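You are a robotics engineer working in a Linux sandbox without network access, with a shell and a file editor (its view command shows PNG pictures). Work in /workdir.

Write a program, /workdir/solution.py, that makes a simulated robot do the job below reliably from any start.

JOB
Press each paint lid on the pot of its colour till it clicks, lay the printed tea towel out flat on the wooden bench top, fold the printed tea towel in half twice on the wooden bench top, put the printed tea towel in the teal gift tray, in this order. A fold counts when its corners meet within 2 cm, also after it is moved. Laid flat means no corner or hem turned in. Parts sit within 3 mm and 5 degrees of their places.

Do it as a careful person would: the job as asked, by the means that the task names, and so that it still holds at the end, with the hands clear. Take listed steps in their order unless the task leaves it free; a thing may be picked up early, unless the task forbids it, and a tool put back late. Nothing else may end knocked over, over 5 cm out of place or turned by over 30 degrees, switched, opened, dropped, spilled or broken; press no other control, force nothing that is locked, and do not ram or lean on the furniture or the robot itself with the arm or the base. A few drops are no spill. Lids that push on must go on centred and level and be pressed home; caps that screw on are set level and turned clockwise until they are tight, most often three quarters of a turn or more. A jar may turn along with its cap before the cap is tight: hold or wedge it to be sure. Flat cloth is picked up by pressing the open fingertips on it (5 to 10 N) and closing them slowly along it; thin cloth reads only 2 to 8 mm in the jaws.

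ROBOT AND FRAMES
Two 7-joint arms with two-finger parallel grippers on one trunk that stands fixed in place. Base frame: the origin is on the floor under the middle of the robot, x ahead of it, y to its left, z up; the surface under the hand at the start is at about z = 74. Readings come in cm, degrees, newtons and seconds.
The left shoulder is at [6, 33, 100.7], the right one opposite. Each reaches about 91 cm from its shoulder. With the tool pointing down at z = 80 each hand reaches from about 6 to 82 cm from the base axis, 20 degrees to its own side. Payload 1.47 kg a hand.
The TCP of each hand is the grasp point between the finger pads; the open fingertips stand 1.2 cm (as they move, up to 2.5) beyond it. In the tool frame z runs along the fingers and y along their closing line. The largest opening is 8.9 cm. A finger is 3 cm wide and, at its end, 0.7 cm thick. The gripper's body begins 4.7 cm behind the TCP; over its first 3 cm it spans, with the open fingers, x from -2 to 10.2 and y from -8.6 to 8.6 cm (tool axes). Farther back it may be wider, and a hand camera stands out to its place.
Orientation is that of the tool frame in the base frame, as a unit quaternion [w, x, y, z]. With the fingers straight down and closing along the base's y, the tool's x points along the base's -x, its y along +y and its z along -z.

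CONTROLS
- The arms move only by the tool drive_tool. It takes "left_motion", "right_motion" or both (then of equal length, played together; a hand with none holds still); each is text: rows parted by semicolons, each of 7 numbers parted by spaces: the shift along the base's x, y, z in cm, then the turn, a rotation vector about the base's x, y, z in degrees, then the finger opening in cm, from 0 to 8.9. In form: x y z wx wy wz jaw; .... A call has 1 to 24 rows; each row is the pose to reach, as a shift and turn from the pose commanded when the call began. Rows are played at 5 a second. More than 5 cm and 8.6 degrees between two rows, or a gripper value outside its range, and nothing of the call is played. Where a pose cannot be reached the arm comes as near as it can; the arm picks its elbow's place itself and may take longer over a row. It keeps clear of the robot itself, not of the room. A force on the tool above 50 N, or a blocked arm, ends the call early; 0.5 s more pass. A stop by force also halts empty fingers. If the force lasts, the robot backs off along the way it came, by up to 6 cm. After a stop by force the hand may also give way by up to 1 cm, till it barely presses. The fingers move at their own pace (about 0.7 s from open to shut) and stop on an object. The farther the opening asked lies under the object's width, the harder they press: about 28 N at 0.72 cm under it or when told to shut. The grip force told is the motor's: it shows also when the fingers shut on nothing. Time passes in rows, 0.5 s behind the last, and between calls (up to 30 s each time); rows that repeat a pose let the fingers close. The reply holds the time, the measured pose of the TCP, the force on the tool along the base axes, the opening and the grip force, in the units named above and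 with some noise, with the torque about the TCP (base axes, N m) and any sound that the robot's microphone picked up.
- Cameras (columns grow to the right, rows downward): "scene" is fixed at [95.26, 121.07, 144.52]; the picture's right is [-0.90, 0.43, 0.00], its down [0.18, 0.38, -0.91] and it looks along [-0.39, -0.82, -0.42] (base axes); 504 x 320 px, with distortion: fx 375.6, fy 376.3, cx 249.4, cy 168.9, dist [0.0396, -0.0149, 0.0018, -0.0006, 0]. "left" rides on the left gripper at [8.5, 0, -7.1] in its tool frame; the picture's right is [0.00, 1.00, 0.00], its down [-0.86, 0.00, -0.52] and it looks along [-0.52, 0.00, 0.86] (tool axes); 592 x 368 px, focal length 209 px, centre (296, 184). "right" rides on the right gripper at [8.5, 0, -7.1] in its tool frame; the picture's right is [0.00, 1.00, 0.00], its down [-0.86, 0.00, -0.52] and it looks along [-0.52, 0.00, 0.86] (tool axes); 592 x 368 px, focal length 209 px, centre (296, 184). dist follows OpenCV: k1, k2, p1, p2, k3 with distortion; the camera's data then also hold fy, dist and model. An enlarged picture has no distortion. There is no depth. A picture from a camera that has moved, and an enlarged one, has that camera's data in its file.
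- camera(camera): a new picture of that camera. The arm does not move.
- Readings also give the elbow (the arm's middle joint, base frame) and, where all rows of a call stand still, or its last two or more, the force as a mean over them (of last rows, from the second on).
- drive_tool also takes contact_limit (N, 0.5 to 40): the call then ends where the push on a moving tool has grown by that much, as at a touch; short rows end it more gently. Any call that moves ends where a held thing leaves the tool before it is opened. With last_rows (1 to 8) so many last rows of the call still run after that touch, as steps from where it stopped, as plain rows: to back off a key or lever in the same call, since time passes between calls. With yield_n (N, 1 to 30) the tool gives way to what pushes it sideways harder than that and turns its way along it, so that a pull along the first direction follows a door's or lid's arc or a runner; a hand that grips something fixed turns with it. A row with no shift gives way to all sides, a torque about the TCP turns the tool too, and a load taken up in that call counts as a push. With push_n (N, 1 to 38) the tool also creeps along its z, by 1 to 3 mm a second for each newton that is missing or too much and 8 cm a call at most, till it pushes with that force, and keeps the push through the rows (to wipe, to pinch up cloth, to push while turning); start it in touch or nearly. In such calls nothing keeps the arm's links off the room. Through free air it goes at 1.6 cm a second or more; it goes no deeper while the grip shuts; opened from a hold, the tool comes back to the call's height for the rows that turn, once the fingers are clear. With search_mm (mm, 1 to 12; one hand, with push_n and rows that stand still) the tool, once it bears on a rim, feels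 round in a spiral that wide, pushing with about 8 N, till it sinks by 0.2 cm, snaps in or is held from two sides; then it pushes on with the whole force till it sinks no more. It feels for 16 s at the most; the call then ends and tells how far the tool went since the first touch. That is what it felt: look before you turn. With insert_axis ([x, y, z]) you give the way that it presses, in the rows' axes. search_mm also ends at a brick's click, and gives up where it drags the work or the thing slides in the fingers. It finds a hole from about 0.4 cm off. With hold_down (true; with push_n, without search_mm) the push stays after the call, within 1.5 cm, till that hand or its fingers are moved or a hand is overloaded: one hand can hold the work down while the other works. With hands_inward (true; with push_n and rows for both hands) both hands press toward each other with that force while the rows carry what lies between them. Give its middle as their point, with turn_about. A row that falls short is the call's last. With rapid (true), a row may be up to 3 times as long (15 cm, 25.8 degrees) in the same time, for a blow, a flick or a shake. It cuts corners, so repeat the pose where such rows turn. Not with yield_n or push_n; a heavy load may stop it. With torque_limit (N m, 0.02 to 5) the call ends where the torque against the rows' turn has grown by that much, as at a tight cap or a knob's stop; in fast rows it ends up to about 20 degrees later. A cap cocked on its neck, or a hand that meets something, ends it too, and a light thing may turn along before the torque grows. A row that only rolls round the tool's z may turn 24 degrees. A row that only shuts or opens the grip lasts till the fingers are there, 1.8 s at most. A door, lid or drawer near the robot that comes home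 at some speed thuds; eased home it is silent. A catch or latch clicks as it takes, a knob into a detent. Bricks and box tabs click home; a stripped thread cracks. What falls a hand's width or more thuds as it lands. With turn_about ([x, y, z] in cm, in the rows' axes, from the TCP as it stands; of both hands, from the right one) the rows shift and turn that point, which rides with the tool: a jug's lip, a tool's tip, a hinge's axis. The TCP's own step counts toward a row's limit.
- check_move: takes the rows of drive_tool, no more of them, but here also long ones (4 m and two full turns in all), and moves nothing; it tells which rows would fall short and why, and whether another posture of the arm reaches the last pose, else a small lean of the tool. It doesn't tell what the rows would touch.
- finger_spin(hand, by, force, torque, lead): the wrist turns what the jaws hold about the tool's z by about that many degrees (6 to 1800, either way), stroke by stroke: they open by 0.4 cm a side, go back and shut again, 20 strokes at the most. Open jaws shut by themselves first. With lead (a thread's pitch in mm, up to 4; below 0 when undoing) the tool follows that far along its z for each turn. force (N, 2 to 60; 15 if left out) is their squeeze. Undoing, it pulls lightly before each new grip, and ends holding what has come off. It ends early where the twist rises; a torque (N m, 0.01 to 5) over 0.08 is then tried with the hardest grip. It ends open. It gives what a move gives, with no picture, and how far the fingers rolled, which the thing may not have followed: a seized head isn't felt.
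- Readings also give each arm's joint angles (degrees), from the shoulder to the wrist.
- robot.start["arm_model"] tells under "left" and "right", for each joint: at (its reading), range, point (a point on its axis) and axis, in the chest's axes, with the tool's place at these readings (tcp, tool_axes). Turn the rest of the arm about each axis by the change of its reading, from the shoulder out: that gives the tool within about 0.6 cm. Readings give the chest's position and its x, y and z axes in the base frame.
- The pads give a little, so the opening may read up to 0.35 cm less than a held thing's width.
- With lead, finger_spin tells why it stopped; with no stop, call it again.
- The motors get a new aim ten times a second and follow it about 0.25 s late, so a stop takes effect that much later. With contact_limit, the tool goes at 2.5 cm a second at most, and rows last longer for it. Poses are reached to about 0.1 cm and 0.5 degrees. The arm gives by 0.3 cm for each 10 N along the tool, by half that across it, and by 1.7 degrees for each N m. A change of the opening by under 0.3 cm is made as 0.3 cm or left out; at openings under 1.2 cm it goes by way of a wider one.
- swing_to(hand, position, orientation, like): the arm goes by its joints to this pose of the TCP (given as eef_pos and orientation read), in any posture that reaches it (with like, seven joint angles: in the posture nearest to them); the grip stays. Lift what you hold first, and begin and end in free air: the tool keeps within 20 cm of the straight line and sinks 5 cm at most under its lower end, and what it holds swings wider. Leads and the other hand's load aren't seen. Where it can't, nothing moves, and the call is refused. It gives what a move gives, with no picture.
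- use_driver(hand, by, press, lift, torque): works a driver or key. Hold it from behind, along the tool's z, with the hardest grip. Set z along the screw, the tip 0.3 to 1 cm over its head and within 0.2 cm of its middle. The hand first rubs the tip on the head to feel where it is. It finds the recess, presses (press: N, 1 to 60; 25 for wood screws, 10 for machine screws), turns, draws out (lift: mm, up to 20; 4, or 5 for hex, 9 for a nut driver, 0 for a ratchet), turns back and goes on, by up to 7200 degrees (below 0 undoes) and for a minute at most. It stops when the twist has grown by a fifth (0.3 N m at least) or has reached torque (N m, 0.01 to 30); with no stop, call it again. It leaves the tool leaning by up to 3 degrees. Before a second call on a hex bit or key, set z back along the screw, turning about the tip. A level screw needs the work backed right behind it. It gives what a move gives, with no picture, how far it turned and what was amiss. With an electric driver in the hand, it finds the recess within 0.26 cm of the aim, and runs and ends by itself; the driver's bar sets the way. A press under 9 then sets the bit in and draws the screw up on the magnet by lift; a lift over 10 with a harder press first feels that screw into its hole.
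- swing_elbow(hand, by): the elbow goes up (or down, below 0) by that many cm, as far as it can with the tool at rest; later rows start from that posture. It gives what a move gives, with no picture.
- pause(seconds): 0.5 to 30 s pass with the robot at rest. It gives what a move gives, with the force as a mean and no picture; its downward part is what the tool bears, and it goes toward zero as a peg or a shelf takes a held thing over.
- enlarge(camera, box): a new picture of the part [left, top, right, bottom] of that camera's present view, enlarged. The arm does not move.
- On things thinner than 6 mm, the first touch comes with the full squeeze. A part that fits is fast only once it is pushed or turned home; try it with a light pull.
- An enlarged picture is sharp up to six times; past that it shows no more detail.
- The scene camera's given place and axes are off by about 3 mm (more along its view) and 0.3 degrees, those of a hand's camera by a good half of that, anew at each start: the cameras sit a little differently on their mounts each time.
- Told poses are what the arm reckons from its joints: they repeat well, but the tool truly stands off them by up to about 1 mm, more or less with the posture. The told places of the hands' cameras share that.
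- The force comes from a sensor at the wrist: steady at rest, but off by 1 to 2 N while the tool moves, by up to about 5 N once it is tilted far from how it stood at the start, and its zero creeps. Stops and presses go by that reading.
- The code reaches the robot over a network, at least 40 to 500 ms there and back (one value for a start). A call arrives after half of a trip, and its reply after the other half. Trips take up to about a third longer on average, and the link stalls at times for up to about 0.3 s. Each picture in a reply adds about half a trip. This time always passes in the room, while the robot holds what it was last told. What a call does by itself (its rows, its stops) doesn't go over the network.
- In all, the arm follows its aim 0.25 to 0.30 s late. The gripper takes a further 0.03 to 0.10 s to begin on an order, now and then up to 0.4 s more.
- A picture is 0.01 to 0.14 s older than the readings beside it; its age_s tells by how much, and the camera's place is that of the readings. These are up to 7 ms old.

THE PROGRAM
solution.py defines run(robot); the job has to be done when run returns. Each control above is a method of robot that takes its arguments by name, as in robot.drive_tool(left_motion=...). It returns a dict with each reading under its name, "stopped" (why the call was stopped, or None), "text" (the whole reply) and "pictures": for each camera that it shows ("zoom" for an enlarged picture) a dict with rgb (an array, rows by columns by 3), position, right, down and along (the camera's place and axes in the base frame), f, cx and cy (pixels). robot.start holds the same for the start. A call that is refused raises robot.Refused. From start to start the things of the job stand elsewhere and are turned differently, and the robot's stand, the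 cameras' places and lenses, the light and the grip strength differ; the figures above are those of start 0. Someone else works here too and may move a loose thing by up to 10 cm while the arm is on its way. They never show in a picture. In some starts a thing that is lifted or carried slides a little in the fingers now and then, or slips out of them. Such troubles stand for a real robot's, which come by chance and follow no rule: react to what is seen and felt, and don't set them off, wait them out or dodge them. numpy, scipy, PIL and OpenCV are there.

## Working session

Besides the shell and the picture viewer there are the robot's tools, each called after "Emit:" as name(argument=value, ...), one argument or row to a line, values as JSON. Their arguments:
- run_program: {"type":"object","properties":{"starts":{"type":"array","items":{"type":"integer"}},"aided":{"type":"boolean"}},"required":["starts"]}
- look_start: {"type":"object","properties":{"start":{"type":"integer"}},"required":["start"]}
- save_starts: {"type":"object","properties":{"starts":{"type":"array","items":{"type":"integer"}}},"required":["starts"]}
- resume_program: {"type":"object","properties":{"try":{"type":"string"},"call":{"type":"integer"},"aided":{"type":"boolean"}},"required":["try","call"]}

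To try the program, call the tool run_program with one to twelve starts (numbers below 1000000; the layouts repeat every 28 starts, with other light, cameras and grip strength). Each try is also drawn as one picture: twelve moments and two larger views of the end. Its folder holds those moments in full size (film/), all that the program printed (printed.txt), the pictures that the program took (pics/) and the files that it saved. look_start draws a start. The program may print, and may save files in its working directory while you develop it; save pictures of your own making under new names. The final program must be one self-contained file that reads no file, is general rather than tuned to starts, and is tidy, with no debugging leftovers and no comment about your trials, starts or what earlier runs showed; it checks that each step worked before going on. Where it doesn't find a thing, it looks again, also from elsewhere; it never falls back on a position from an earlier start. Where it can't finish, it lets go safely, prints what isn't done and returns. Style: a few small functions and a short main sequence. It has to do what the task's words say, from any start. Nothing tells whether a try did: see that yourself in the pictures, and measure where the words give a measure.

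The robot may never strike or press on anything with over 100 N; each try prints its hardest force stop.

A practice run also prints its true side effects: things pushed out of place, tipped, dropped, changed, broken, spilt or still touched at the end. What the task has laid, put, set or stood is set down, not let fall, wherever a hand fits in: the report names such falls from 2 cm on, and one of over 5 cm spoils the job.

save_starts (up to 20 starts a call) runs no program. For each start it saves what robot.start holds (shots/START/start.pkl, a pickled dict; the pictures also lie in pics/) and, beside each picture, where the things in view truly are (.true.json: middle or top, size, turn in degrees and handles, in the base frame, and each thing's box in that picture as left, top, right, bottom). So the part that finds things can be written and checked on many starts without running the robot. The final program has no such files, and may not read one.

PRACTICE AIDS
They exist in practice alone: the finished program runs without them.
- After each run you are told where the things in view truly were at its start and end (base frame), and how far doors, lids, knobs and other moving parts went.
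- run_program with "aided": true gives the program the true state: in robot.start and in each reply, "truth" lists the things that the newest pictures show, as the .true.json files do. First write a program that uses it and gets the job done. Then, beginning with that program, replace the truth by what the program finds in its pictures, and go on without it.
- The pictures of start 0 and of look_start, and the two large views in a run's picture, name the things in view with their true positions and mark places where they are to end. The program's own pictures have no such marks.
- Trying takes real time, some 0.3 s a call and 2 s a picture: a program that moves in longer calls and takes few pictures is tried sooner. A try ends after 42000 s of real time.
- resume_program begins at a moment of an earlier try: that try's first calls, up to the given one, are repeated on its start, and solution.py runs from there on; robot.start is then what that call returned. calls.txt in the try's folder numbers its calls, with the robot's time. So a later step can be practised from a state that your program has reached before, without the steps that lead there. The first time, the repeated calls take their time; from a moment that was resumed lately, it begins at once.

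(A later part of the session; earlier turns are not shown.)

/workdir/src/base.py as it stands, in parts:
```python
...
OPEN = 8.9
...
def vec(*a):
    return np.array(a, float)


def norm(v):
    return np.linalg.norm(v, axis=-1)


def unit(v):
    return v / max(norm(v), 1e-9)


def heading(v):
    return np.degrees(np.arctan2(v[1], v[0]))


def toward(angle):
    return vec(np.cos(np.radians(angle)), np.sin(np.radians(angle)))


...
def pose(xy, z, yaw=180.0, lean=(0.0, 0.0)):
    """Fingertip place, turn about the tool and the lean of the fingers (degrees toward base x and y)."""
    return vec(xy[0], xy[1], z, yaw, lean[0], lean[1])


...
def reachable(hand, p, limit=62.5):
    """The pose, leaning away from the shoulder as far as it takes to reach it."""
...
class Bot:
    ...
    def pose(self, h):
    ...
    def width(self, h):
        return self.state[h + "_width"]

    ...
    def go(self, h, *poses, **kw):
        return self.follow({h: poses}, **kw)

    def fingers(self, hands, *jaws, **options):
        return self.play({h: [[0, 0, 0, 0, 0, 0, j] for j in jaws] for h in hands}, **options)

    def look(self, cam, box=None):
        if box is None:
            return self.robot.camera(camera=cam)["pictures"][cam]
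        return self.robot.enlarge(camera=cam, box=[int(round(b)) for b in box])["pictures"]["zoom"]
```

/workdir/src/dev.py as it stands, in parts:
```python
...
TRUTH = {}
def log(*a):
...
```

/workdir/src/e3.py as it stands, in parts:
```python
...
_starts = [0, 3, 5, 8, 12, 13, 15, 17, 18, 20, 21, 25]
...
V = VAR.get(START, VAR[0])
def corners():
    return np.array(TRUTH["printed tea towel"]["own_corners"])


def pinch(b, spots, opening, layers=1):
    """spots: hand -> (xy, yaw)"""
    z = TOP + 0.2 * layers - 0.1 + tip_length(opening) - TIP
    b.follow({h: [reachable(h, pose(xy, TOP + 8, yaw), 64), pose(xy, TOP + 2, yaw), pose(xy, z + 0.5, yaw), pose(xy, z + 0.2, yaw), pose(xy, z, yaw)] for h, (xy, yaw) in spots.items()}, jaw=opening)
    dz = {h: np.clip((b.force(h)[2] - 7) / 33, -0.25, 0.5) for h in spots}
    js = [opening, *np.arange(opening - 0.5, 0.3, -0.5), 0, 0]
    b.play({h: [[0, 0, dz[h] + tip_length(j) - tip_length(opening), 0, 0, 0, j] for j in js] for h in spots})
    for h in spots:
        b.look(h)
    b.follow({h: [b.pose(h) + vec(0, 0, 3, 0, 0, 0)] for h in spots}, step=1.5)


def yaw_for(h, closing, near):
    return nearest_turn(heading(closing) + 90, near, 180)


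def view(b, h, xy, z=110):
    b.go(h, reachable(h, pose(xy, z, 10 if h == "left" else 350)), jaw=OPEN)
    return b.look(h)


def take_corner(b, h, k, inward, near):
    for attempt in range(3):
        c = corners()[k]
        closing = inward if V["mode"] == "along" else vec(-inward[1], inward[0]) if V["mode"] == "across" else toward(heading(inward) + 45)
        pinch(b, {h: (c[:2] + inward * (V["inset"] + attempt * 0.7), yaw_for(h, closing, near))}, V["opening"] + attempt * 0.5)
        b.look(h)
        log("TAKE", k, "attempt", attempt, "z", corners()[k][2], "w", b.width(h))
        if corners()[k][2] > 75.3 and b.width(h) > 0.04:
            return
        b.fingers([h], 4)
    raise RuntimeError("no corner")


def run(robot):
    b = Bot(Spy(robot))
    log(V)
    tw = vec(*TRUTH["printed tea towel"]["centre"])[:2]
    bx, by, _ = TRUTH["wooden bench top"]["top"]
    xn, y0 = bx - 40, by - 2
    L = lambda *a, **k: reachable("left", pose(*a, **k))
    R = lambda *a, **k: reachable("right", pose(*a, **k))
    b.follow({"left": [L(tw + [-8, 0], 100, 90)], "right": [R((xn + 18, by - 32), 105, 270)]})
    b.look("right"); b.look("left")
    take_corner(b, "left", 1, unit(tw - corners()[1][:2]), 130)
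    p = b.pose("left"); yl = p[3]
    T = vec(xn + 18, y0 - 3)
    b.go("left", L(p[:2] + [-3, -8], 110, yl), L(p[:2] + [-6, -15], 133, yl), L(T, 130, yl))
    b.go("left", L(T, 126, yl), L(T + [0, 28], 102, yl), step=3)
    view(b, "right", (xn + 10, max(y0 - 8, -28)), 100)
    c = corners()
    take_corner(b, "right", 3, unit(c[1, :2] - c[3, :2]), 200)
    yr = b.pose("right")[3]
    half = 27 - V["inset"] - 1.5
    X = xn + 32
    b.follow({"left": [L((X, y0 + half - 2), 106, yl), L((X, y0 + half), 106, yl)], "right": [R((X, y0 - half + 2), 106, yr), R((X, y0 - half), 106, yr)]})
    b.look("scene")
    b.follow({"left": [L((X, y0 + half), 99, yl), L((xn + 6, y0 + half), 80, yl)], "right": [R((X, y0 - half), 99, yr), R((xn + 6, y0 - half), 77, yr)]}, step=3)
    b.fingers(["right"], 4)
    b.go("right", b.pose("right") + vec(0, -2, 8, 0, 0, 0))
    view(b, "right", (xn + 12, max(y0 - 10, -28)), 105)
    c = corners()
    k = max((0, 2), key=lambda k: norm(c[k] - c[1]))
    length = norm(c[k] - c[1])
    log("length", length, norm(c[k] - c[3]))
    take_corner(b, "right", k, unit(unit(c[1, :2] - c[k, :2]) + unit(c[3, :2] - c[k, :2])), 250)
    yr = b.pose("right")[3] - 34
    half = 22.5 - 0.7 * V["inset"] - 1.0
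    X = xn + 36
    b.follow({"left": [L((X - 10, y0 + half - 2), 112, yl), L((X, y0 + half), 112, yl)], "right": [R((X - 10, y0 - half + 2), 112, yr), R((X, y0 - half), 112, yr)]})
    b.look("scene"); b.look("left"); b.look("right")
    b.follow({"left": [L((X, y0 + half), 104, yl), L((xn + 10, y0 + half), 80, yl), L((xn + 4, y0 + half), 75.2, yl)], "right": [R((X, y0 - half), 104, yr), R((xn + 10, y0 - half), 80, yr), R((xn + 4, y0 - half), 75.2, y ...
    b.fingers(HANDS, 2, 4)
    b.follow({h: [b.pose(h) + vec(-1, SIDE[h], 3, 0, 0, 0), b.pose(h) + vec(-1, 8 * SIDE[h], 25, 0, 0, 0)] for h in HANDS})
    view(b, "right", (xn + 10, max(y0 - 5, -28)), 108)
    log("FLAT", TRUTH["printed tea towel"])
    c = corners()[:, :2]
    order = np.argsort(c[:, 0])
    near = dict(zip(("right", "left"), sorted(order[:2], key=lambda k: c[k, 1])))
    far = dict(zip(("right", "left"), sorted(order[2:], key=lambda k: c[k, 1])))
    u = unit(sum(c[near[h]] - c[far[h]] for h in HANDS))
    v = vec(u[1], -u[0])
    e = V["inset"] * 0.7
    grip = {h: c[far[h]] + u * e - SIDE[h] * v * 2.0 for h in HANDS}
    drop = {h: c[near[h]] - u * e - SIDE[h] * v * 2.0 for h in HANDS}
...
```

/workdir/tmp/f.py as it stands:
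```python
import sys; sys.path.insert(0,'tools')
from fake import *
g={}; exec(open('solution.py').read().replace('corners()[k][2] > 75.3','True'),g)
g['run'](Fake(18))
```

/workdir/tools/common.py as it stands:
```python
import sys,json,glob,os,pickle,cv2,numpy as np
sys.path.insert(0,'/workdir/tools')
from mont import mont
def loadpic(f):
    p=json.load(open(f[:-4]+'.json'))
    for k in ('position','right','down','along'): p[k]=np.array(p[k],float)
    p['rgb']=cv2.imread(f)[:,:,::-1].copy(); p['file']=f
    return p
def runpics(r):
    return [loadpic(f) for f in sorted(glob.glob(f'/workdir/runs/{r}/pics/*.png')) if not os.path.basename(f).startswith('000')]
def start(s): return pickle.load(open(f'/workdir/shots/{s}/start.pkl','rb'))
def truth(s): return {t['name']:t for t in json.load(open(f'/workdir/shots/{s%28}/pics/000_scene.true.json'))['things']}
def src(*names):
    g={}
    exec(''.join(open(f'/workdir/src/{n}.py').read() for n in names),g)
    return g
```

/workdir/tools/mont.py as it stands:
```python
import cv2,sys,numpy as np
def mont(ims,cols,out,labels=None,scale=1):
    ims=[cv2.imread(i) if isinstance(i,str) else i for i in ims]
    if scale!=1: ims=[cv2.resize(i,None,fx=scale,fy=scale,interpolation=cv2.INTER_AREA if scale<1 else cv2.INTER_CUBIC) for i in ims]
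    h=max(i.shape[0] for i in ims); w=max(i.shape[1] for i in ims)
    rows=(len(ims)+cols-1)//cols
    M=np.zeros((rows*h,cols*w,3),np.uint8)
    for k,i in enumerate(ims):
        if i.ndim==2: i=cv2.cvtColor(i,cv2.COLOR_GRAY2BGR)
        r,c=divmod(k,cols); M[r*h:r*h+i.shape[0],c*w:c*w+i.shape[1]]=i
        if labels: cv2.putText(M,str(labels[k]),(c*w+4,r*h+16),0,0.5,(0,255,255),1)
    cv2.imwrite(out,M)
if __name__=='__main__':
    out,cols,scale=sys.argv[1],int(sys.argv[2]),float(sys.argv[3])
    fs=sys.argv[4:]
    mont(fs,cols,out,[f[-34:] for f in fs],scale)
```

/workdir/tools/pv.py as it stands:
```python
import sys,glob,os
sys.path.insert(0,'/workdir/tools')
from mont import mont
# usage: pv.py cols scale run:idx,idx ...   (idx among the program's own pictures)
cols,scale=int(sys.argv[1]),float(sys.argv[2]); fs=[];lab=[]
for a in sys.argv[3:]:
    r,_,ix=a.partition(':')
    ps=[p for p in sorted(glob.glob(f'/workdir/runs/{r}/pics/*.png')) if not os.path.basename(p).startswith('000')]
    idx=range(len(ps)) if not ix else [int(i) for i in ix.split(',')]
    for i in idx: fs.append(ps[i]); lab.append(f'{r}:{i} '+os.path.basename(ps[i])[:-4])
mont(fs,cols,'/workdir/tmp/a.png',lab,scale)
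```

Emit:
run_program(
  starts=[0,3,5,8,12,13,15,17,18,20,21,25],
  aided=true,
)

```text
start 0: the program crashed; ended at 48 s after 21 calls; force stops 0; side effects: none; picture: runs/005_start0/film.png
truly, at the start (base frame, cm): red paint lid middle [47.2, -58.1, 74.6], turned -89.0 degrees; yellow paint lid middle [45.0, -41.0, 75.5], turned 146.0 degrees; green paint lid middle [44.1, -49.3, 75.5], turned -155.0 degrees; blue paint lid middle [44.6, -25.8, 74.6], turned 47.0 degrees; orange paint lid middle [33.1, -56.0, 74.6], turned 83.0 degrees; black paint lid middle [31.2, -45.9, 75.3], turned 20.0 degrees; printed tea towel middle [69.3, 38.0, 76.0], its own corners [[74.9, 43.7, 74.1], [67.6, 44.2, 74.1], [71.0, 39.6, 74.8], [73.3, 43.3, 75.2]], 21% lying open; wooden bench top top [67.3, -7.8, 74.0], turned 90.0 degrees; towel tray top [40.1, 30.5, 74.4], turned -89.0 degrees; paint set middle [60.3, -43.8, 76.1], turned -90.0 degrees; lid board middle [41.3, -44.8, 74.4], turned -90.0 degrees; teal gift tray middle [40.1, 30.5, 75.7], turned -89.0 degrees
truly, at the end (base frame, cm): red paint lid middle [47.2, -58.1, 74.6], turned -89.0 degrees; yellow paint lid middle [45.0, -41.0, 75.5], turned 146.0 degrees; green paint lid middle [44.1, -49.3, 75.5], turned -155.0 degrees; blue paint lid middle [44.6, -25.8, 74.6], turned 47.0 degrees; orange paint lid middle [33.1, -56.0, 74.6], turned 83.0 degrees; black paint lid middle [31.2, -45.9, 75.3], turned 20.0 degrees; printed tea towel middle [69.0, 39.6, 75.5], its own corners [[73.4, 44.3, 74.1], [67.0, 45.6, 74.1], [70.3, 42.0, 74.9], [72.9, 45.3, 75.2]], 22% lying open; wooden bench top top [67.3, -7.8, 74.0], turned 90.0 degrees; towel tray top [40.1, 30.5, 74.4], turned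 -89.0 degrees; teal gift tray middle [40.1, 30.5, 75.7], turned -89.0 degrees; lid board middle [41.3, -44.8, 74.4], turned -90.0 degrees; paint set middle [60.3, -43.8, 76.1], turned -90.0 degrees; pressure plate middle [62.8, 25.4, 42.5], turned 0.0 degrees
Traceback (most recent call last):
  File "solution.py", line 255, in run
    take_corner(b, "left", 1, unit(tw - corners()[1][:2]), 130)
    ~~~~~~~~~~~^^^^^^^^^^^^^^^^^^^^^^^^^^^^^^^^^^^^^^^^^^^^^^^^
  File "solution.py", line 242, in take_corner
    raise RuntimeError("no corner")
RuntimeError: no corner

start 3: the program crashed; ended at 40 s after 21 calls; force stops 0; side effects: none; picture: runs/005_start3/film.png
truly, at the start (base frame, cm): red paint lid middle [35.5, -66.3, 74.6], turned -72.0 degrees; yellow paint lid middle [24.8, -36.6, 74.6], turned 170.0 degrees; green paint lid middle [47.4, -32.0, 74.6], turned -45.0 degrees; blue paint lid middle [31.6, -43.9, 75.5], turned 80.0 degrees; orange paint lid middle [40.0, -59.2, 74.6], turned 44.0 degrees; black paint lid middle [35.2, -26.8, 74.6], turned -16.0 degrees; printed tea towel middle [63.3, 34.2, 76.0], its own corners [[67.7, 40.9, 74.1], [60.4, 40.0, 74.1], [64.7, 36.1, 74.8], [66.2, 40.3, 75.3]], 21% lying open; wooden bench top top [62.3, -12.8, 74.0], turned 90.0 degrees; towel tray top [35.8, 26.5, 74.4], turned -94.0 degrees; teal gift tray middle [35.8, 26.5, 75.7], turned -94.0 degrees; lid board middle [36.3, -49.8, 74.4], turned -90.0 degrees; paint set middle [55.3, -48.8, 76.1], turned -90.0 degrees
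truly, at the end (base frame, cm): red paint lid middle [35.5, -66.3, 74.6], turned -72.0 degrees; yellow paint lid middle [24.8, -36.6, 74.6], turned 170.0 degrees; green paint lid middle [47.4, -32.0, 74.6], turned -45.0 degrees; blue paint lid middle [31.6, -43.9, 75.5], turned 80.0 degrees; orange paint lid middle [40.0, -59.2, 74.6], turned 44.0 degrees; black paint lid middle [35.2, -26.8, 74.6], turned -16.0 degrees; printed tea towel middle [62.4, 34.7, 75.5], its own corners [[63.5, 42.5, 74.1], [60.4, 39.7, 74.1], [64.0, 35.5, 74.4], [64.5, 39.8, 74.4]], 22% lying open; wooden bench top top [62.3, -12.8, 74.0], turned 90.0 degrees; teal gift tray middle [35.8, 26.5, 75.7], turned -94.0 degrees; lid board middle [36.3, -49.8, 74.4], turned -90.0 degrees; paint set middle [55.3, -48.8, 76.1], turned -90.0 degrees
Traceback (most recent call last):
  File "solution.py", line 255, in run
    take_corner(b, "left", 1, unit(tw - corners()[1][:2]), 130)
    ~~~~~~~~~~~^^^^^^^^^^^^^^^^^^^^^^^^^^^^^^^^^^^^^^^^^^^^^^^^
  File "solution.py", line 242, in take_corner
    raise RuntimeError("no corner")
RuntimeError: no corner

start 5: the program crashed; ended at 41 s after 21 calls; force stops 0; side effects: none; picture: runs/005_start5/film.png
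truly, at the start (base frame, cm): red paint lid middle [31.1, -52.5, 74.6], turned -98.0 degrees; yellow paint lid middle [40.1, -42.3, 75.5], turned 172.0 degrees; green paint lid middle [43.4, -54.8, 74.6], turned -79.0 degrees; orange paint lid middle [27.8, -18.4, 74.6], turned -151.0 degrees; black paint lid middle [40.5, -16.3, 74.6], turned 35.0 degrees; printed tea towel middle [64.8, 44.6, 76.0], its own corners [[69.6, 51.0, 74.1], [62.2, 50.5, 74.1], [66.2, 46.4, 74.8], [68.0, 50.5, 75.3]], 21% lying open; wooden bench top top [62.3, -2.8, 74.0], turned 90.0 degrees; towel tray top [34.7, 37.5, 74.4], turned -88.0 degrees; paint set middle [55.3, -38.8, 76.1], turned -90.0 degrees; lid board middle [36.3, -40.6, 74.4], turned -90.0 degrees; teal gift tray middle [34.7, 37.5, 75.7], turned -88.0 degrees
truly, at the end (base frame, cm): red paint lid middle [31.1, -52.5, 74.6], turned -98.0 degrees; yellow paint lid middle [40.1, -42.3, 75.5], turned 172.0 degrees; green paint lid middle [43.4, -54.8, 74.6], turned -79.0 degrees; blue paint lid middle [28.9, -44.2, 75.5], turned -168.0 degrees; orange paint lid middle [27.8, -18.4, 74.6], turned -151.0 degrees; black paint lid middle [40.5, -16.3, 74.6], turned 35.0 degrees; printed tea towel middle [64.9, 45.1, 75.4], its own corners [[68.2, 51.1, 74.1], [62.7, 50.2, 74.1], [64.9, 47.8, 75.3], [67.8, 50.7, 75.5]], 21% lying open; wooden bench top top [62.3, -2.8, 74.0], turned 90.0 degrees; towel tray top [34.7, 37.5, 74.4], turned -88.0 degrees; teal gift tray middle [34.7, 37.5, 75.7], turned -88.0 degrees; lid board middle [36.3, -40.6, 74.4], turned -90.0 degrees; paint set middle [55.3, -38.8, 76.1], turned -90.0 degrees
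Traceback (most recent call last):
  File "solution.py", line 255, in run
    take_corner(b, "left", 1, unit(tw - corners()[1][:2]), 130)
    ~~~~~~~~~~~^^^^^^^^^^^^^^^^^^^^^^^^^^^^^^^^^^^^^^^^^^^^^^^^
  File "solution.py", line 242, in take_corner
    raise RuntimeError("no corner")
RuntimeError: no corner

start 8: the program crashed; ended at 48 s after 21 calls; force stops 0; side effects: tea towel is still touched; picture: runs/005_start8/film.png
truly, at the start (base frame, cm): red paint lid middle [34.4, -65.9, 74.6], turned 120.0 degrees; yellow paint lid middle [49.1, -52.2, 75.5], turned 68.0 degrees; green paint lid middle [35.0, -38.7, 74.6], turned -48.0 degrees; blue paint lid middle [44.4, -65.7, 74.6], turned 17.0 degrees; orange paint lid middle [48.7, -31.4, 74.6], turned -65.0 degrees; black paint lid middle [32.2, -47.8, 75.5], turned 68.0 degrees; printed tea towel middle [69.1, 32.6, 76.0], its own corners [[74.7, 38.3, 74.1], [67.3, 38.8, 74.1], [70.8, 34.2, 74.8], [73.1, 38.0, 75.3]], 21% lying open; wooden bench top top [67.3, -12.8, 74.0], turned 90.0 degrees; towel tray top [41.8, 26.5, 74.4], turned -92.0 degrees; teal gift tray middle [41.8, 26.5, 75.7], turned -92.0 degrees; lid board middle [41.3, -49.8, 74.4], turned -90.0 degrees; paint set middle [60.3, -48.8, 76.1], turned -90.0 degrees
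truly, at the end (base frame, cm): red paint lid middle [34.4, -65.9, 74.6], turned 120.0 degrees; yellow paint lid middle [49.1, -52.2, 75.5], turned 68.0 degrees; green paint lid middle [35.0, -38.7, 74.6], turned -48.0 degrees; blue paint lid middle [44.4, -65.7, 74.6], turned 17.0 degrees; orange paint lid middle [48.7, -31.4, 74.6], turned -65.0 degrees; black paint lid middle [32.2, -47.8, 75.5], turned 68.0 degrees; printed tea towel middle [68.8, 33.7, 75.7], its own corners [[70.9, 39.9, 74.1], [67.3, 37.4, 74.1], [70.1, 35.0, 77.6], [74.0, 38.1, 74.4]], 20% lying open; wooden bench top top [67.3, -12.8, 74.0], turned 90.0 degrees; towel tray top [41.8, 26.5, 74.4], turned -92.0 degrees; teal gift tray middle [41.8, 26.5, 75.7], turned -92.0 degrees; lid board middle [41.3, -49.8, 74.4], turned -90.0 degrees; paint set middle [60.3, -48.8, 76.1], turned -90.0 degrees
Traceback (most recent call last):
  File "solution.py", line 255, in run
    take_corner(b, "left", 1, unit(tw - corners()[1][:2]), 130)
    ~~~~~~~~~~~^^^^^^^^^^^^^^^^^^^^^^^^^^^^^^^^^^^^^^^^^^^^^^^^
  File "solution.py", line 242, in take_corner
    raise RuntimeError("no corner")
RuntimeError: no corner

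start 12: the program crashed; ended at 34 s after 21 calls; force stops 0; side effects: none; picture: runs/005_start12/film.png
truly, at the start (base frame, cm): red paint lid middle [27.5, -51.0, 74.6], turned 132.0 degrees; yellow paint lid middle [41.5, -16.6, 74.6], turned -153.0 degrees; green paint lid middle [35.0, -50.6, 74.6], turned -86.0 degrees; blue paint lid middle [58.0, -55.3, 74.6], turned -26.0 degrees; orange paint lid middle [36.7, -25.1, 74.6], turned -79.0 degrees; black paint lid middle [23.6, -43.7, 74.6], turned -62.0 degrees; printed tea towel middle [62.9, 39.2, 76.0], its own corners [[65.7, 46.7, 74.1], [58.7, 44.1, 74.1], [63.8, 41.3, 74.8], [64.3, 45.7, 75.2]], 21% lying open; wooden bench top top [62.3, -2.8, 74.0], turned 90.0 degrees; towel tray top [36.1, 35.8, 74.4], turned -88.0 degrees; paint set middle [55.3, -38.8, 76.1], turned -90.0 degrees; lid board middle [36.3, -39.8, 74.4], turned -90.0 degrees; teal gift tray middle [36.1, 35.8, 75.7], turned -88.0 degrees
truly, at the end (base frame, cm): red paint lid middle [27.5, -51.0, 74.6], turned 132.0 degrees; green paint lid middle [35.0, -50.6, 74.6], turned -86.0 degrees; blue paint lid middle [58.0, -55.3, 74.6], turned -26.0 degrees; orange paint lid middle [36.7, -25.1, 74.6], turned -79.0 degrees; black paint lid middle [23.6, -43.7, 74.6], turned -62.0 degrees; printed tea towel middle [62.2, 39.8, 75.8], its own corners [[60.2, 46.7, 74.1], [59.5, 44.0, 74.1], [62.9, 40.7, 79.1], [62.1, 42.9, 74.2]], 20% lying open; wooden bench top top [62.3, -2.8, 74.0], turned 90.0 degrees; towel tray top [36.1, 35.8, 74.4], turned -88.0 degrees; teal gift tray middle [36.1, 35.8, 75.7], turned -88.0 degrees; lid board middle [36.3, -39.8, 74.4], turned -90.0 degrees; paint set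 middle [55.3, -38.8, 76.1], turned -90.0 degrees
Traceback (most recent call last):
  File "solution.py", line 255, in run
    take_corner(b, "left", 1, unit(tw - corners()[1][:2]), 130)
    ~~~~~~~~~~~^^^^^^^^^^^^^^^^^^^^^^^^^^^^^^^^^^^^^^^^^^^^^^^^
  File "solution.py", line 242, in take_corner
    raise RuntimeError("no corner")
RuntimeError: no corner

start 13: the program crashed; ended at 34 s after 21 calls; force stops 0; side effects: none; picture: runs/005_start13/film.png
truly, at the start (base frame, cm): red paint lid middle [44.7, -54.9, 74.6], turned -45.0 degrees; yellow paint lid middle [22.2, -28.9, 74.6], turned -169.0 degrees; green paint lid middle [29.9, -46.0, 75.5], turned -41.0 degrees; blue paint lid middle [31.4, -27.4, 74.6], turned 94.0 degrees; orange paint lid middle [29.5, -53.0, 74.6], turned 85.0 degrees; black paint lid middle [32.6, -37.2, 75.5], turned -173.0 degrees; printed tea towel middle [63.6, 40.9, 76.0], its own corners [[66.8, 48.2, 74.1], [59.8, 46.0, 74.1], [64.6, 42.9, 74.8], [65.5, 47.3, 75.3]], 21% lying open; wooden bench top top [62.3, -2.8, 74.0], turned 90.0 degrees; towel tray top [36.1, 39.4, 74.4], turned -94.0 degrees; teal gift tray middle [36.1, 39.4, 75.7], turned -94.0 degrees; lid board middle [36.3, -39.8, 74.4], turned -90.0 degrees
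truly, at the end (base frame, cm): red paint lid middle [44.7, -54.9, 74.6], turned -45.0 degrees; yellow paint lid middle [22.2, -28.9, 74.6], turned -169.0 degrees; green paint lid middle [29.9, -46.0, 75.5], turned -41.0 degrees; blue paint lid middle [31.4, -27.4, 74.6], turned 94.0 degrees; orange paint lid middle [29.5, -53.0, 74.6], turned 85.0 degrees; black paint lid middle [32.6, -37.2, 75.5], turned -173.0 degrees; printed tea towel middle [64.4, 41.0, 75.8], its own corners [[63.6, 49.6, 74.1], [61.8, 45.6, 74.1], [63.2, 42.6, 77.0], [66.1, 47.5, 74.4]], 19% lying open; wooden bench top top [62.3, -2.8, 74.0], turned 90.0 degrees; towel tray top [36.1, 39.4, 74.4], turned -94.0 degrees; teal gift tray middle [36.1, 39.4, 75.7], turned -94.0 degrees; lid board middle [36.3, -39.8, 74.4], turned -90.0 degrees; paint set middle [55.3, -38.8, 76.1], turned -90.0 degrees; pressure plate middle [57.8, 30.4, 42.5], turned 0.0 degrees; ply board middle [57.8, 22.2, 40.9], turned -90.0 degrees
Traceback (most recent call last):
  File "solution.py", line 255, in run
    take_corner(b, "left", 1, unit(tw - corners()[1][:2]), 130)
    ~~~~~~~~~~~^^^^^^^^^^^^^^^^^^^^^^^^^^^^^^^^^^^^^^^^^^^^^^^^
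  File "solution.py", line 242, in take_corner
    raise RuntimeError("no corner")
RuntimeError: no corner

start 15: the program crashed; ended at 45 s after 21 calls; force stops 0; side effects: tea towel is still touched; picture: runs/005_start15/film.png
truly, at the start (base frame, cm): red paint lid middle [41.8, -10.6, 74.6], turned 68.0 degrees; yellow paint lid middle [41.8, -30.1, 75.5], turned 25.0 degrees; green paint lid middle [31.5, -47.5, 74.6], turned 105.0 degrees; blue paint lid middle [47.7, -38.9, 75.5], turned -3.0 degrees; orange paint lid middle [42.6, -49.3, 74.6], turned 27.0 degrees; black paint lid middle [29.0, -29.9, 74.6], turned 145.0 degrees; printed tea towel middle [70.9, 49.1, 76.0], its own corners [[76.7, 54.5, 74.1], [69.4, 55.4, 74.1], [72.6, 50.6, 74.8], [75.1, 54.3, 75.3]], 21% lying open; wooden bench top top [67.3, 2.2, 74.0], turned 90.0 degrees; towel tray top [41.3, 42.2, 74.4], turned -91.0 degrees; teal gift tray middle [41.3, 42.2, 75.7], turned -91.0 degrees; lid board middle [40.6, -34.2, 74.4], turned -94.0 degrees; paint set middle [60.3, -33.8, 76.1], turned -90.0 degrees
truly, at the end (base frame, cm): red paint lid middle [41.8, -10.6, 74.6], turned 68.0 degrees; yellow paint lid middle [41.8, -30.1, 75.5], turned 25.0 degrees; green paint lid middle [31.5, -47.5, 74.6], turned 105.0 degrees; blue paint lid middle [47.7, -38.9, 75.5], turned -3.0 degrees; orange paint lid middle [42.6, -49.3, 74.6], turned 27.0 degrees; black paint lid middle [29.0, -29.9, 74.6], turned 145.0 degrees; printed tea towel middle [70.8, 49.3, 75.5], its own corners [[74.3, 54.5, 74.1], [69.6, 54.9, 74.1], [72.8, 50.1, 74.6], [74.5, 53.0, 75.0]], 21% lying open; wooden bench top top [67.3, 2.2, 74.0], turned 90.0 degrees; towel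 tray top [41.3, 42.2, 74.4], turned -91.0 degrees; teal gift tray middle [41.3, 42.2, 75.7], turned -91.0 degrees; lid board middle [40.6, -34.2, 74.4], turned -94.0 degrees; paint set middle [60.3, -33.8, 76.1], turned -90.0 degrees
Traceback (most recent call last):
  File "solution.py", line 255, in run
    take_corner(b, "left", 1, unit(tw - corners()[1][:2]), 130)
    ~~~~~~~~~~~^^^^^^^^^^^^^^^^^^^^^^^^^^^^^^^^^^^^^^^^^^^^^^^^
  File "solution.py", line 242, in take_corner
    raise RuntimeError("no corner")
RuntimeError: no corner

start 17: the program crashed; ended at 39 s after 21 calls; force stops 0; side effects: none; picture: runs/005_start17/film.png
truly, at the start (base frame, cm): red paint lid middle [46.5, -63.8, 74.6], turned 91.0 degrees; yellow paint lid middle [54.8, -34.4, 74.6], turned 13.0 degrees; green paint lid middle [41.7, -49.5, 75.5], turned 5.0 degrees; blue paint lid middle [39.5, -66.6, 74.6], turned 21.0 degrees; orange paint lid middle [54.1, -48.9, 75.5], turned -141.0 degrees; black paint lid middle [50.1, -57.7, 75.1], turned -10.0 degrees; printed tea towel middle [73.4, 36.8, 76.0], its own corners [[78.1, 43.3, 74.1], [70.7, 42.7, 74.1], [74.8, 38.6, 74.8], [76.6, 42.7, 75.3]], 21% lying open; wooden bench top top [72.3, -12.8, 74.0], turned 90.0 degrees; towel tray top [45.5, 26.9, 74.4], turned -93.0 degrees; teal gift tray middle [45.5, 26.9, 75.7], turned -93.0 degrees; lid board middle [46.3, -49.8, 74.4], turned -90.0 degrees
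truly, at the end (base frame, cm): red paint lid middle [46.5, -63.8, 74.6], turned 91.0 degrees; yellow paint lid middle [54.8, -34.4, 74.6], turned 13.0 degrees; green paint lid middle [41.7, -49.5, 75.5], turned 5.0 degrees; blue paint lid middle [39.5, -66.6, 74.6], turned 21.0 degrees; orange paint lid middle [54.1, -48.9, 75.5], turned -141.0 degrees; black paint lid middle [50.1, -57.7, 75.1], turned -10.0 degrees; printed tea towel middle [73.4, 37.1, 75.4], its own corners [[74.6, 45.3, 74.1], [71.2, 42.4, 74.1], [75.2, 38.5, 74.3], [75.7, 42.5, 74.5]], 22% lying open; wooden bench top top [72.3, -12.8, 74.0], turned 90.0 degrees; towel tray top [45.5, 26.9, 74.4], turned -93.0 degrees; teal gift tray middle [45.5, 26.9, 75.7], turned -93.0 degrees; lid board middle [46.3, -49.8, 74.4], turned -90.0 degrees; paint set middle [65.3, -48.8, 76.1], turned -90.0 degrees
Traceback (most recent call last):
  File "solution.py", line 255, in run
    take_corner(b, "left", 1, unit(tw - corners()[1][:2]), 130)
    ~~~~~~~~~~~^^^^^^^^^^^^^^^^^^^^^^^^^^^^^^^^^^^^^^^^^^^^^^^^
  File "solution.py", line 242, in take_corner
    raise RuntimeError("no corner")
RuntimeError: no corner

start 18: the program crashed; ended at 52 s after 22 calls; force stops 0; side effects: tea towel is still touched; picture: runs/005_start18/film.png
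truly, at the start (base frame, cm): red paint lid middle [53.4, -44.2, 74.6], turned -120.0 degrees; yellow paint lid middle [51.8, -64.5, 75.5], turned -77.0 degrees; green paint lid middle [36.7, -58.8, 75.1], turned 150.0 degrees; blue paint lid middle [39.2, -77.7, 74.6], turned -121.0 degrees; orange paint lid middle [45.3, -69.0, 75.5], turned -90.0 degrees; black paint lid middle [53.3, -81.5, 74.6], turned -90.0 degrees; printed tea towel middle [72.6, 19.2, 76.0], its own corners [[79.5, 23.2, 74.1], [72.5, 25.7, 74.1], [74.6, 20.3, 74.8], [77.9, 23.3, 75.2]], 21% lying open; wooden bench top top [72.3, -27.8, 74.0], turned 90.0 degrees; towel tray top [46.3, 12.8, 74.4], turned -94.0 degrees; teal gift tray middle [46.3, 12.8, 75.7], turned -94.0 degrees; lid board middle [46.3, -64.8, 74.4], turned -90.0 degrees
truly, at the end (base frame, cm): red paint lid middle [53.4, -44.2, 74.6], turned -120.0 degrees; yellow paint lid middle [51.8, -64.5, 75.5], turned -77.0 degrees; green paint lid middle [36.7, -58.8, 75.1], turned 150.0 degrees; blue paint lid middle [39.2, -77.7, 74.6], turned -121.0 degrees; orange paint lid middle [45.3, -69.0, 75.5], turned -90.0 degrees; black paint lid middle [53.3, -81.5, 74.6], turned -90.0 degrees; printed tea towel middle [72.7, 19.7, 75.3], its own corners [[76.6, 27.0, 74.1], [72.7, 25.3, 74.1], [73.9, 21.4, 75.2], [77.2, 23.6, 74.3]], 22% lying open; wooden bench top top [72.3, -27.8, 74.0], turned 90.0 degrees; towel tray top [46.3, 12.8, 74.4], turned -94.0 degrees; teal gift tray middle [46.3, 12.8, 75.7], turned -94.0 degrees; lid board middle [46.3, -64.8, 74.4], turned -90.0 degrees; paint set middle [65.3, -63.8, 76.1], turned -90.0 degrees
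Traceback (most recent call last):
  File "solution.py", line 255, in run
    take_corner(b, "left", 1, unit(tw - corners()[1][:2]), 130)
    ~~~~~~~~~~~^^^^^^^^^^^^^^^^^^^^^^^^^^^^^^^^^^^^^^^^^^^^^^^^
  File "solution.py", line 242, in take_corner
    raise RuntimeError("no corner")
RuntimeError: no corner

start 20: the program crashed; ended at 55 s after 22 calls; force stops 0; side effects: tea towel is still touched; picture: runs/005_start20/film.png
truly, at the start (base frame, cm): red paint lid middle [38.6, -46.7, 75.5], turned 157.0 degrees; yellow paint lid middle [27.2, -64.2, 74.6], turned 158.0 degrees; green paint lid middle [45.4, -44.8, 75.3], turned 11.0 degrees; blue paint lid middle [43.3, -54.0, 75.5], turned 9.0 degrees; orange paint lid middle [26.3, -47.2, 75.3], turned -168.0 degrees; black paint lid middle [23.5, -57.1, 74.6], turned -3.0 degrees; printed tea towel middle [62.5, 30.0, 76.0], its own corners [[67.8, 36.0, 74.1], [60.4, 36.1, 74.1], [64.1, 31.7, 74.8], [66.2, 35.6, 75.3]], 21% lying open; wooden bench top top [62.3, -12.8, 74.0], turned 90.0 degrees; towel tray top [34.6, 30.4, 74.4], turned -91.0 degrees; lid board middle [36.3, -49.8, 74.4], turned -90.0 degrees; teal gift tray middle [34.6, 30.4, 75.7], turned -91.0 degrees
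truly, at the end (base frame, cm): red paint lid middle [38.6, -46.7, 75.5], turned 157.0 degrees; yellow paint lid middle [27.2, -64.2, 74.6], turned 158.0 degrees; green paint lid middle [45.4, -44.8, 75.3], turned 11.0 degrees; blue paint lid middle [43.3, -54.0, 75.5], turned 9.0 degrees; orange paint lid middle [26.3, -47.2, 75.3], turned -168.0 degrees; black paint lid middle [23.5, -57.1, 74.6], turned -3.0 degrees; printed tea towel middle [63.0, 30.8, 75.5], its own corners [[66.8, 35.3, 74.1], [60.9, 36.2, 74.1], [63.9, 31.5, 74.7], [66.7, 35.5, 75.7]], 20% lying open; wooden bench top top [62.3, -12.8, 74.0], turned 90.0 degrees; towel tray top [34.6, 30.4, 74.4], turned -91.0 degrees; teal gift tray middle [34.6, 30.4, 75.7], turned -91.0 degrees; lid board middle [36.3, -49.8, 74.4], turned -90.0 degrees; paint set middle [55.3, -48.8, 76.1], turned -90.0 degrees
Traceback (most recent call last):
  File "solution.py", line 255, in run
    take_corner(b, "left", 1, unit(tw - corners()[1][:2]), 130)
    ~~~~~~~~~~~^^^^^^^^^^^^^^^^^^^^^^^^^^^^^^^^^^^^^^^^^^^^^^^^
  File "solution.py", line 242, in take_corner
    raise RuntimeError("no corner")
RuntimeError: no corner

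start 21: the program crashed; ended at 46 s after 21 calls; force stops 0; side effects: tea towel is still touched; picture: runs/005_start21/film.png
truly, at the start (base frame, cm): red paint lid middle [29.0, -52.3, 74.6], turned 92.0 degrees; yellow paint lid middle [35.7, -68.3, 74.6], turned -73.0 degrees; green paint lid middle [48.0, -50.0, 75.5], turned 13.0 degrees; blue paint lid middle [36.1, -36.1, 74.6], turned -7.0 degrees; orange paint lid middle [49.3, -58.2, 75.5], turned 88.0 degrees; black paint lid middle [60.9, -71.4, 74.6], turned -117.0 degrees; printed tea towel middle [70.1, 29.2, 76.0], its own corners [[76.7, 33.6, 74.1], [69.6, 35.6, 74.1], [72.1, 30.4, 74.8], [75.1, 33.7, 75.3]], 21% lying open; wooden bench top top [67.3, -17.8, 74.0], turned 90.0 degrees; towel tray top [40.4, 21.4, 74.4], turned -85.0 degrees; teal gift tray middle [40.4, 21.4, 75.7], turned -85.0 degrees; lid board middle [43.0, -54.7, 74.4], turned -92.0 degrees; paint set middle [60.3, -53.8, 76.1], turned -90.0 degrees
truly, at the end (base frame, cm): red paint lid middle [29.0, -52.3, 74.6], turned 92.0 degrees; yellow paint lid middle [35.7, -68.3, 74.6], turned -73.0 degrees; green paint lid middle [48.0, -50.0, 75.5], turned 13.0 degrees; blue paint lid middle [36.1, -36.1, 74.6], turned -7.0 degrees; orange paint lid middle [49.3, -58.2, 75.5], turned 88.0 degrees; black paint lid middle [60.9, -71.4, 74.6], turned -117.0 degrees; printed tea towel middle [69.3, 29.8, 75.7], its own corners [[71.5, 37.1, 74.1], [69.1, 35.3, 74.1], [70.0, 30.7, 76.0], [69.9, 32.7, 74.2]], 20% lying open; wooden bench top top [67.3, -17.8, 74.0], turned 90.0 degrees; towel tray top [40.4, 21.4, 74.4], turned -85.0 degrees; teal gift tray middle [40.4, 21.4, 75.7], turned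 -85.0 degrees; lid board middle [43.0, -54.7, 74.4], turned -92.0 degrees; paint set middle [60.3, -53.8, 76.1], turned -90.0 degrees
Traceback (most recent call last):
  File "solution.py", line 255, in run
    take_corner(b, "left", 1, unit(tw - corners()[1][:2]), 130)
    ~~~~~~~~~~~^^^^^^^^^^^^^^^^^^^^^^^^^^^^^^^^^^^^^^^^^^^^^^^^
  File "solution.py", line 242, in take_corner
    raise RuntimeError("no corner")
RuntimeError: no corner

start 25: the program crashed; ended at 42 s after 21 calls; force stops 0; side effects: tea towel is still touched; picture: runs/005_start25/film.png
truly, at the start (base frame, cm): red paint lid middle [54.8, -43.3, 75.5], turned -3.0 degrees; yellow paint lid middle [40.5, -25.8, 74.6], turned -162.0 degrees; green paint lid middle [47.1, -43.0, 75.5], turned 147.0 degrees; blue paint lid middle [49.2, -54.5, 74.6], turned -170.0 degrees; orange paint lid middle [41.4, -56.8, 74.6], turned 84.0 degrees; black paint lid middle [40.8, -46.7, 75.3], turned 82.0 degrees; printed tea towel middle [76.2, 46.7, 76.0], its own corners [[81.1, 53.1, 74.1], [73.6, 52.7, 74.1], [77.7, 48.5, 74.8], [79.5, 52.5, 75.3]], 21% lying open; wooden bench top top [72.3, -2.8, 74.0], turned 90.0 degrees; towel tray top [44.9, 37.5, 74.4], turned -88.0 degrees; lid board middle [46.3, -39.8, 74.4], turned -90.0 degrees; teal gift tray middle [44.9, 37.5, 75.7], turned -88.0 degrees; paint set middle [65.3, -38.8, 76.1], turned -90.0 degrees
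truly, at the end (base frame, cm): red paint lid middle [54.8, -43.3, 75.5], turned -3.0 degrees; yellow paint lid middle [40.5, -25.8, 74.6], turned -162.0 degrees; green paint lid middle [47.1, -43.0, 75.5], turned 147.0 degrees; blue paint lid middle [49.2, -54.5, 74.6], turned -170.0 degrees; orange paint lid middle [41.4, -56.8, 74.6], turned 84.0 degrees; black paint lid middle [40.8, -46.7, 75.3], turned 82.0 degrees; printed tea towel middle [77.0, 46.6, 75.6], its own corners [[78.3, 55.0, 74.1], [75.6, 52.2, 74.1], [76.8, 48.0, 76.1], [80.7, 52.5, 74.4]], 20% lying open; wooden bench top top [72.3, -2.8, 74.0], turned 90.0 degrees; towel tray top [44.9, 37.5, 74.4], turned -88.0 degrees; teal gift tray middle [44.9, 37.5, 75.7], turned -88.0 degrees; lid board middle [46.3, -39.8, 74.4], turned -90.0 degrees; paint set middle [65.3, -38.8, 76.1], turned -90.0 degrees
Traceback (most recent call last):
  File "solution.py", line 255, in run
    take_corner(b, "left", 1, unit(tw - corners()[1][:2]), 130)
    ~~~~~~~~~~~^^^^^^^^^^^^^^^^^^^^^^^^^^^^^^^^^^^^^^^^^^^^^^^^
  File "solution.py", line 242, in take_corner
    raise RuntimeError("no corner")
RuntimeError: no corner
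```

```bash
cd /workdir; for s in 0 3 5 8 12 13 15 17 18 20 21 25; do echo $s $(stat -c %y runs/005_start$s/solution.py | cut -c12-19) $(stat -c %y runs/005_start$s/log.txt | cut -c12-19) $(grep '^#' runs/005_start$s/log.txt | tail -1 | cut -c1-22) $(grep TAKE runs/005_start$s/log.txt | awk '{print $8}'); done; head -12 runs/005_start8/log.txt | cut -c1-190; python3 tools/pv.py 3 0.9 005_start8:1,2,3 005_start15:2,3 005_start3:3
```

```text
0 05:58:23 06:11:02 #21 [758] t=47.4 l n= 0.3 0.46 0.34
3 05:57:41 06:09:33 #21 [709] t=39.7 l n= 0.2 0.39 0.36
5 05:58:24 06:10:37 #21 [732] t=41.4 l n= 0.23 0.49 0.43
8 05:57:40 06:10:09 #21 [748] t=47.5 l n= 0.64 0.72 0.61
12 05:58:25 06:07:44 #21 [558] t=33.4 l n= 0.31 0.47 0.68
13 05:57:41 06:07:19 #21 [576] t=34.4 l n= 0.32 0.45 0.64
15 05:58:22 06:11:04 #21 [761] t=44.8 l n= 0.24 0.32 0.76
17 05:57:42 06:08:33 #21 [649] t=38.5 l n= 0.21 0.28 0.32
18 05:58:22 06:11:09 #22 [767] t=51.6 l n= 0.19 0.8 0.48
20 05:58:26 06:12:27 #22 [839] t=55.3 l n= 0.38 0.77 0.61
21 05:57:41 06:10:45 #21 [783] t=45.6 l n= 0.24 0.49 0.66
25 05:57:42 06:09:45 #21 [722] t=41.5 l n= 0.99 1.04 0.52
{'mode': 'along', 'opening': 4.5, 'inset': 2.0}
#1 [7] t=3.3  l n=12 [61.07, 32.58, 99.93, 89.84, -0.24, -0.08] F[0.0, 0.0, 0.1] w8.88 j7=-104 | r n=12 [45.3, -44.86, 104.97, 270.0, 0.08, 0.24] F[-0.3, 0.1, 0.0] w8.88 j7=-88 |   
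#2 [9] PIC 0 right [[74.7, 38.3, 74.1], [67.3, 38.8, 74.1], [70.8, 34.2, 74.8], [73.1, 38.0, 75.3]] 0.21 80.3
#3 [10] PIC 1 left [[74.7, 38.3, 74.1], [67.3, 38.8, 74.1], [70.8, 34.2, 74.8], [73.1, 38.0, 75.3]] 0.21 80.3
#4 [44] t=9.3  l n=19 [68.06, 36.84, 74.6, 196.33, 0.16, -0.32] F[-0.6, -0.9, 9.3] w4.32 j7=-16 |   
#5 [222] t=17.6  l n=11 [68.06, 37.1, 74.81, 196.44, 0.18, 0.37] F[-0.1, 1.2, 8.8] w0.83 j7=-16 |   
#6 [230] PIC 2 left [[72.5, 40.2, 74.1], [67.6, 38.1, 74.1], [70.8, 34.0, 74.3], [72.7, 37.9, 74.4]] 0.2 79.3
#7 [266] t=19.5  l n=3 [67.82, 36.89, 77.16, 196.33, -0.26, 0.19] F[-0.1, 0.2, -0.2] w0.64 j7=-15 |   
#8 [272] PIC 3 left [[71.8, 40.2, 74.1], [67.6, 38.4, 74.1], [70.3, 34.3, 74.6], [71.7, 37.6, 74.3]] 0.2 81.1
TAKE 1 attempt 0 z 74.1 w 0.64
#9 [292] t=21.1  l n=1 [67.84, 36.9, 77.16, 196.33, -0.26, 0.19] F[0.0, 0.3, 0.0] w3.97 j7=-15 |   
#10 [332] t=23.4  l n=7 [68.44, 35.88, 74.47, 196.33, 0.13, -0.1] F[-1.4, 0.1, 7.9] w4.99 j7=-15 |   
```

View /workdir/tmp/a.png

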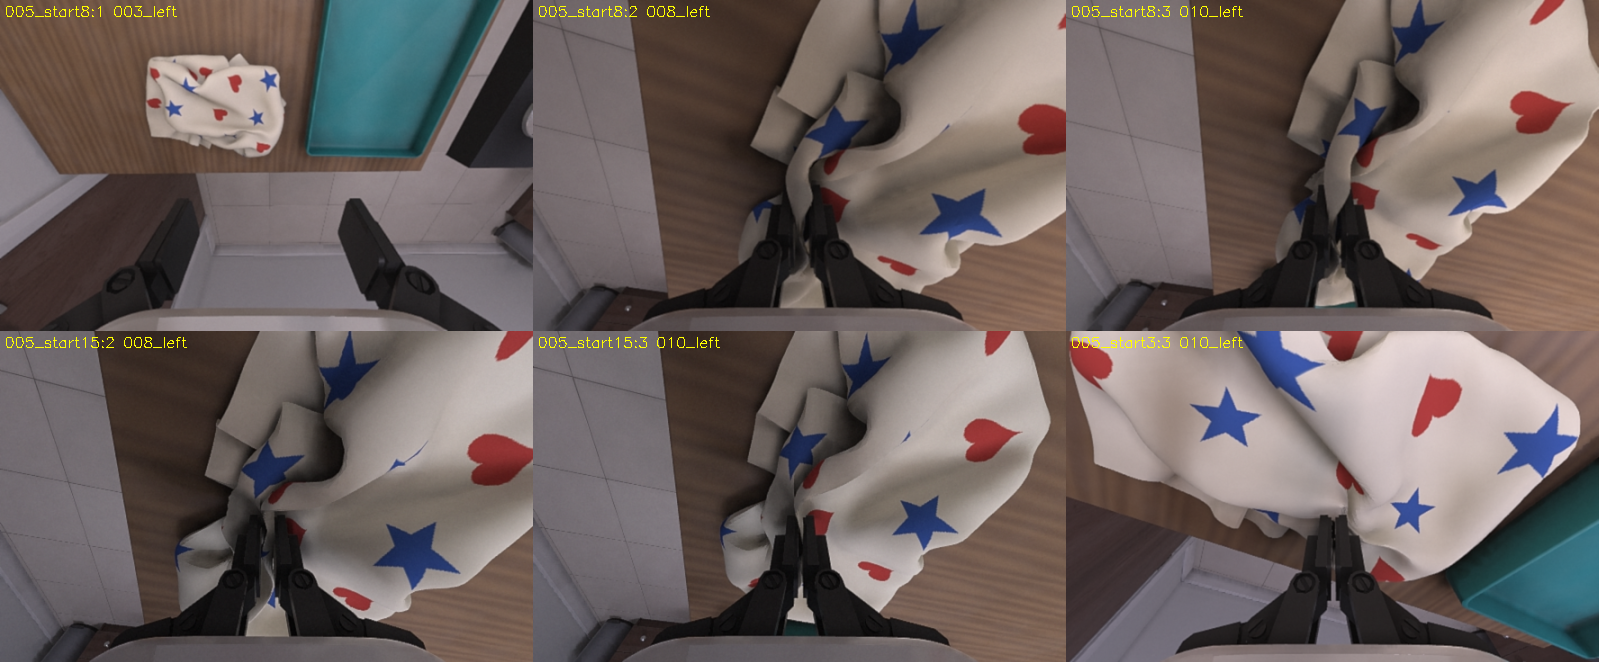

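```bash
cd /workdir
python3 - <<'E'
s=open('/workdir/src/e3.py').read()
s=s.replace("js = [opening, *np.arange(opening - 0.5, 0.3, -0.5), 0, 0]","js = [opening * 0.6, 0] if START % 2 else [opening * 0.7, opening * 0.4, 0]")
a=s.index('def take_corner'); b=s.index('def run')
s=s[:a]+'''def held(b, h):
    d = norm(corners() - b.pose(h)[:3])
    return int(np.argmin(d)), d


def take_corner(b, h, k, inward, near):
    for attempt in range(3):
        c = corners()[k]
        closing = inward if V["mode"] == "along" else vec(-inward[1], inward[0]) if V["mode"] == "across" else toward(heading(inward) + 45)
        pinch(b, {h: (c[:2] + inward * (V["inset"] + attempt * 0.7), yaw_for(h, closing, near))}, V["opening"] + attempt * 1.0)
        b.look(h)
        log("TAKE", k, "attempt", attempt, "z", corners()[k][2], "w", b.width(h), held(b, h)[1])
        if b.width(h) > 0.06:
            return
        b.fingers([h], 4)
    raise RuntimeError("no corner")


'''+s[b:]
a=s.index('    b.look("right"); b.look("left")\n    take_corner'); b=s.index('    yr = b.pose("right")[3]\n    half = 27')
s=s[:a]+'''    b.look("left")
    off = [(-6, 0), (-6, -3), (-3, 3), (-2, -3)][_starts.index(START) % 4] if START >= 0 else (0, 0)
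    pinch(b, {"left": (tw + off, 90)}, 4.5, 3)
    for rnd in range(3):
        p = b.pose("left")
        b.go("left", L(p[:2], 110, 90), L((xn + 34, y0 + 46), 128, 90))
        b.go("left", L((xn + 34, y0 + 46), 127, 90), L((xn + 31, y0 + 2), 82, 90), step=3.5)
        P = b.pose("left")[:2]
        b.fingers(["left"], OPEN)
        b.go("left", L(P, 92, 90), L((xn + 25, y0 + 20), 105, 10))
        b.look("left")
        c = corners()
        A = int(np.argmax(norm(c[:, :2] - P)))
        take_corner(b, "left", A, unit(P - c[A, :2]), 110)
        p = b.pose("left"); yl = p[3]
        T = vec(xn + 18, y0 - 3)
        b.go("left", L(p[:2] + [-3, -8], 110, yl), L(T + [8, 15], 133, yl), L(T, 130, yl))
        b.go("left", L(T, 128, yl), L(T + [0, 28], 102, yl), step=3)
        view(b, "right", (xn + 10, max(y0 - 8, -28)), 100)
        c = corners()
        A, d = held(b, "left")
        log("KITE", d)
        if np.sort(d)[1] > 12 and d.min() < 8 or START < 0:
            break
        p = b.pose("left")
        b.go("left", L((xn + 30, y0 + 25), 80, 90))
        b.fingers(["left"], OPEN)
        b.go("left", L((xn + 25, y0 + 20), 100, 90))
        b.look("left")
        b.go("right", R((xn + 10, y0 - 25), 105, 300))
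        pinch(b, {"left": (vec(*TRUTH["printed tea towel"]["centre"])[:2], 90)}, 4.5, 3)
    C = (A + 2) % 4
    take_corner(b, "right", C, unit(c[A, :2] - c[C, :2]), 230)
'''+s[b:]
a=s.index('    k = max((0, 2)'); b=s.index('    yr = b.pose("right")[3] - 34')
s=s[:a]+'''    k = 3 - A
    log("length", norm(c[k] - c[A]), norm(c[k] - c[C]))
    take_corner(b, "right", k, unit(unit(c[A, :2] - c[k, :2]) + unit(c[C, :2] - c[k, :2])), 250)
'''+s[b:]
s=s.replace('R((xn + 18, by - 32), 105, 270)','R((xn + 10, by - 38), 105, 300)')
s=s.replace('def run(robot):','def run(robot):\n    try:\n        main(robot)\n    except Exception:\n        log(_tb.format_exc())\n\n\ndef main(robot):')
open('/workdir/src/e4.py','w').write(s)
E
cat src/base.py src/dev.py src/e4.py > solution.py; python3 tmp/f.py | tail -3 | cut -c1-200
```

```text
#86 [0] t=177.0  l n=4 [51.3, 12.8, 98.0, 180.0, -0.0, -0.0] F[0.0, 0.0, 0.0] w8.90 j7=34 |   
#87 [0] PIC 24 left [[79.5, 23.2, 74.1], [72.5, 25.7, 74.1], [74.6, 20.3, 74.8], [77.9, 23.3, 75.2]] 0.21 80.3
TRAY {'name': 'printed tea towel', 'centre': [72.6, 19.2, 76.0], 'corners': [[61.3, 16.7, 77.3], [79.6, 8.9, 76.6], [87.9, 20.2, 75.0], [66.6, 28.9, 77.4]], 'top_z': 80.3, 'own_corners': [[79.5, 23.2,
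```

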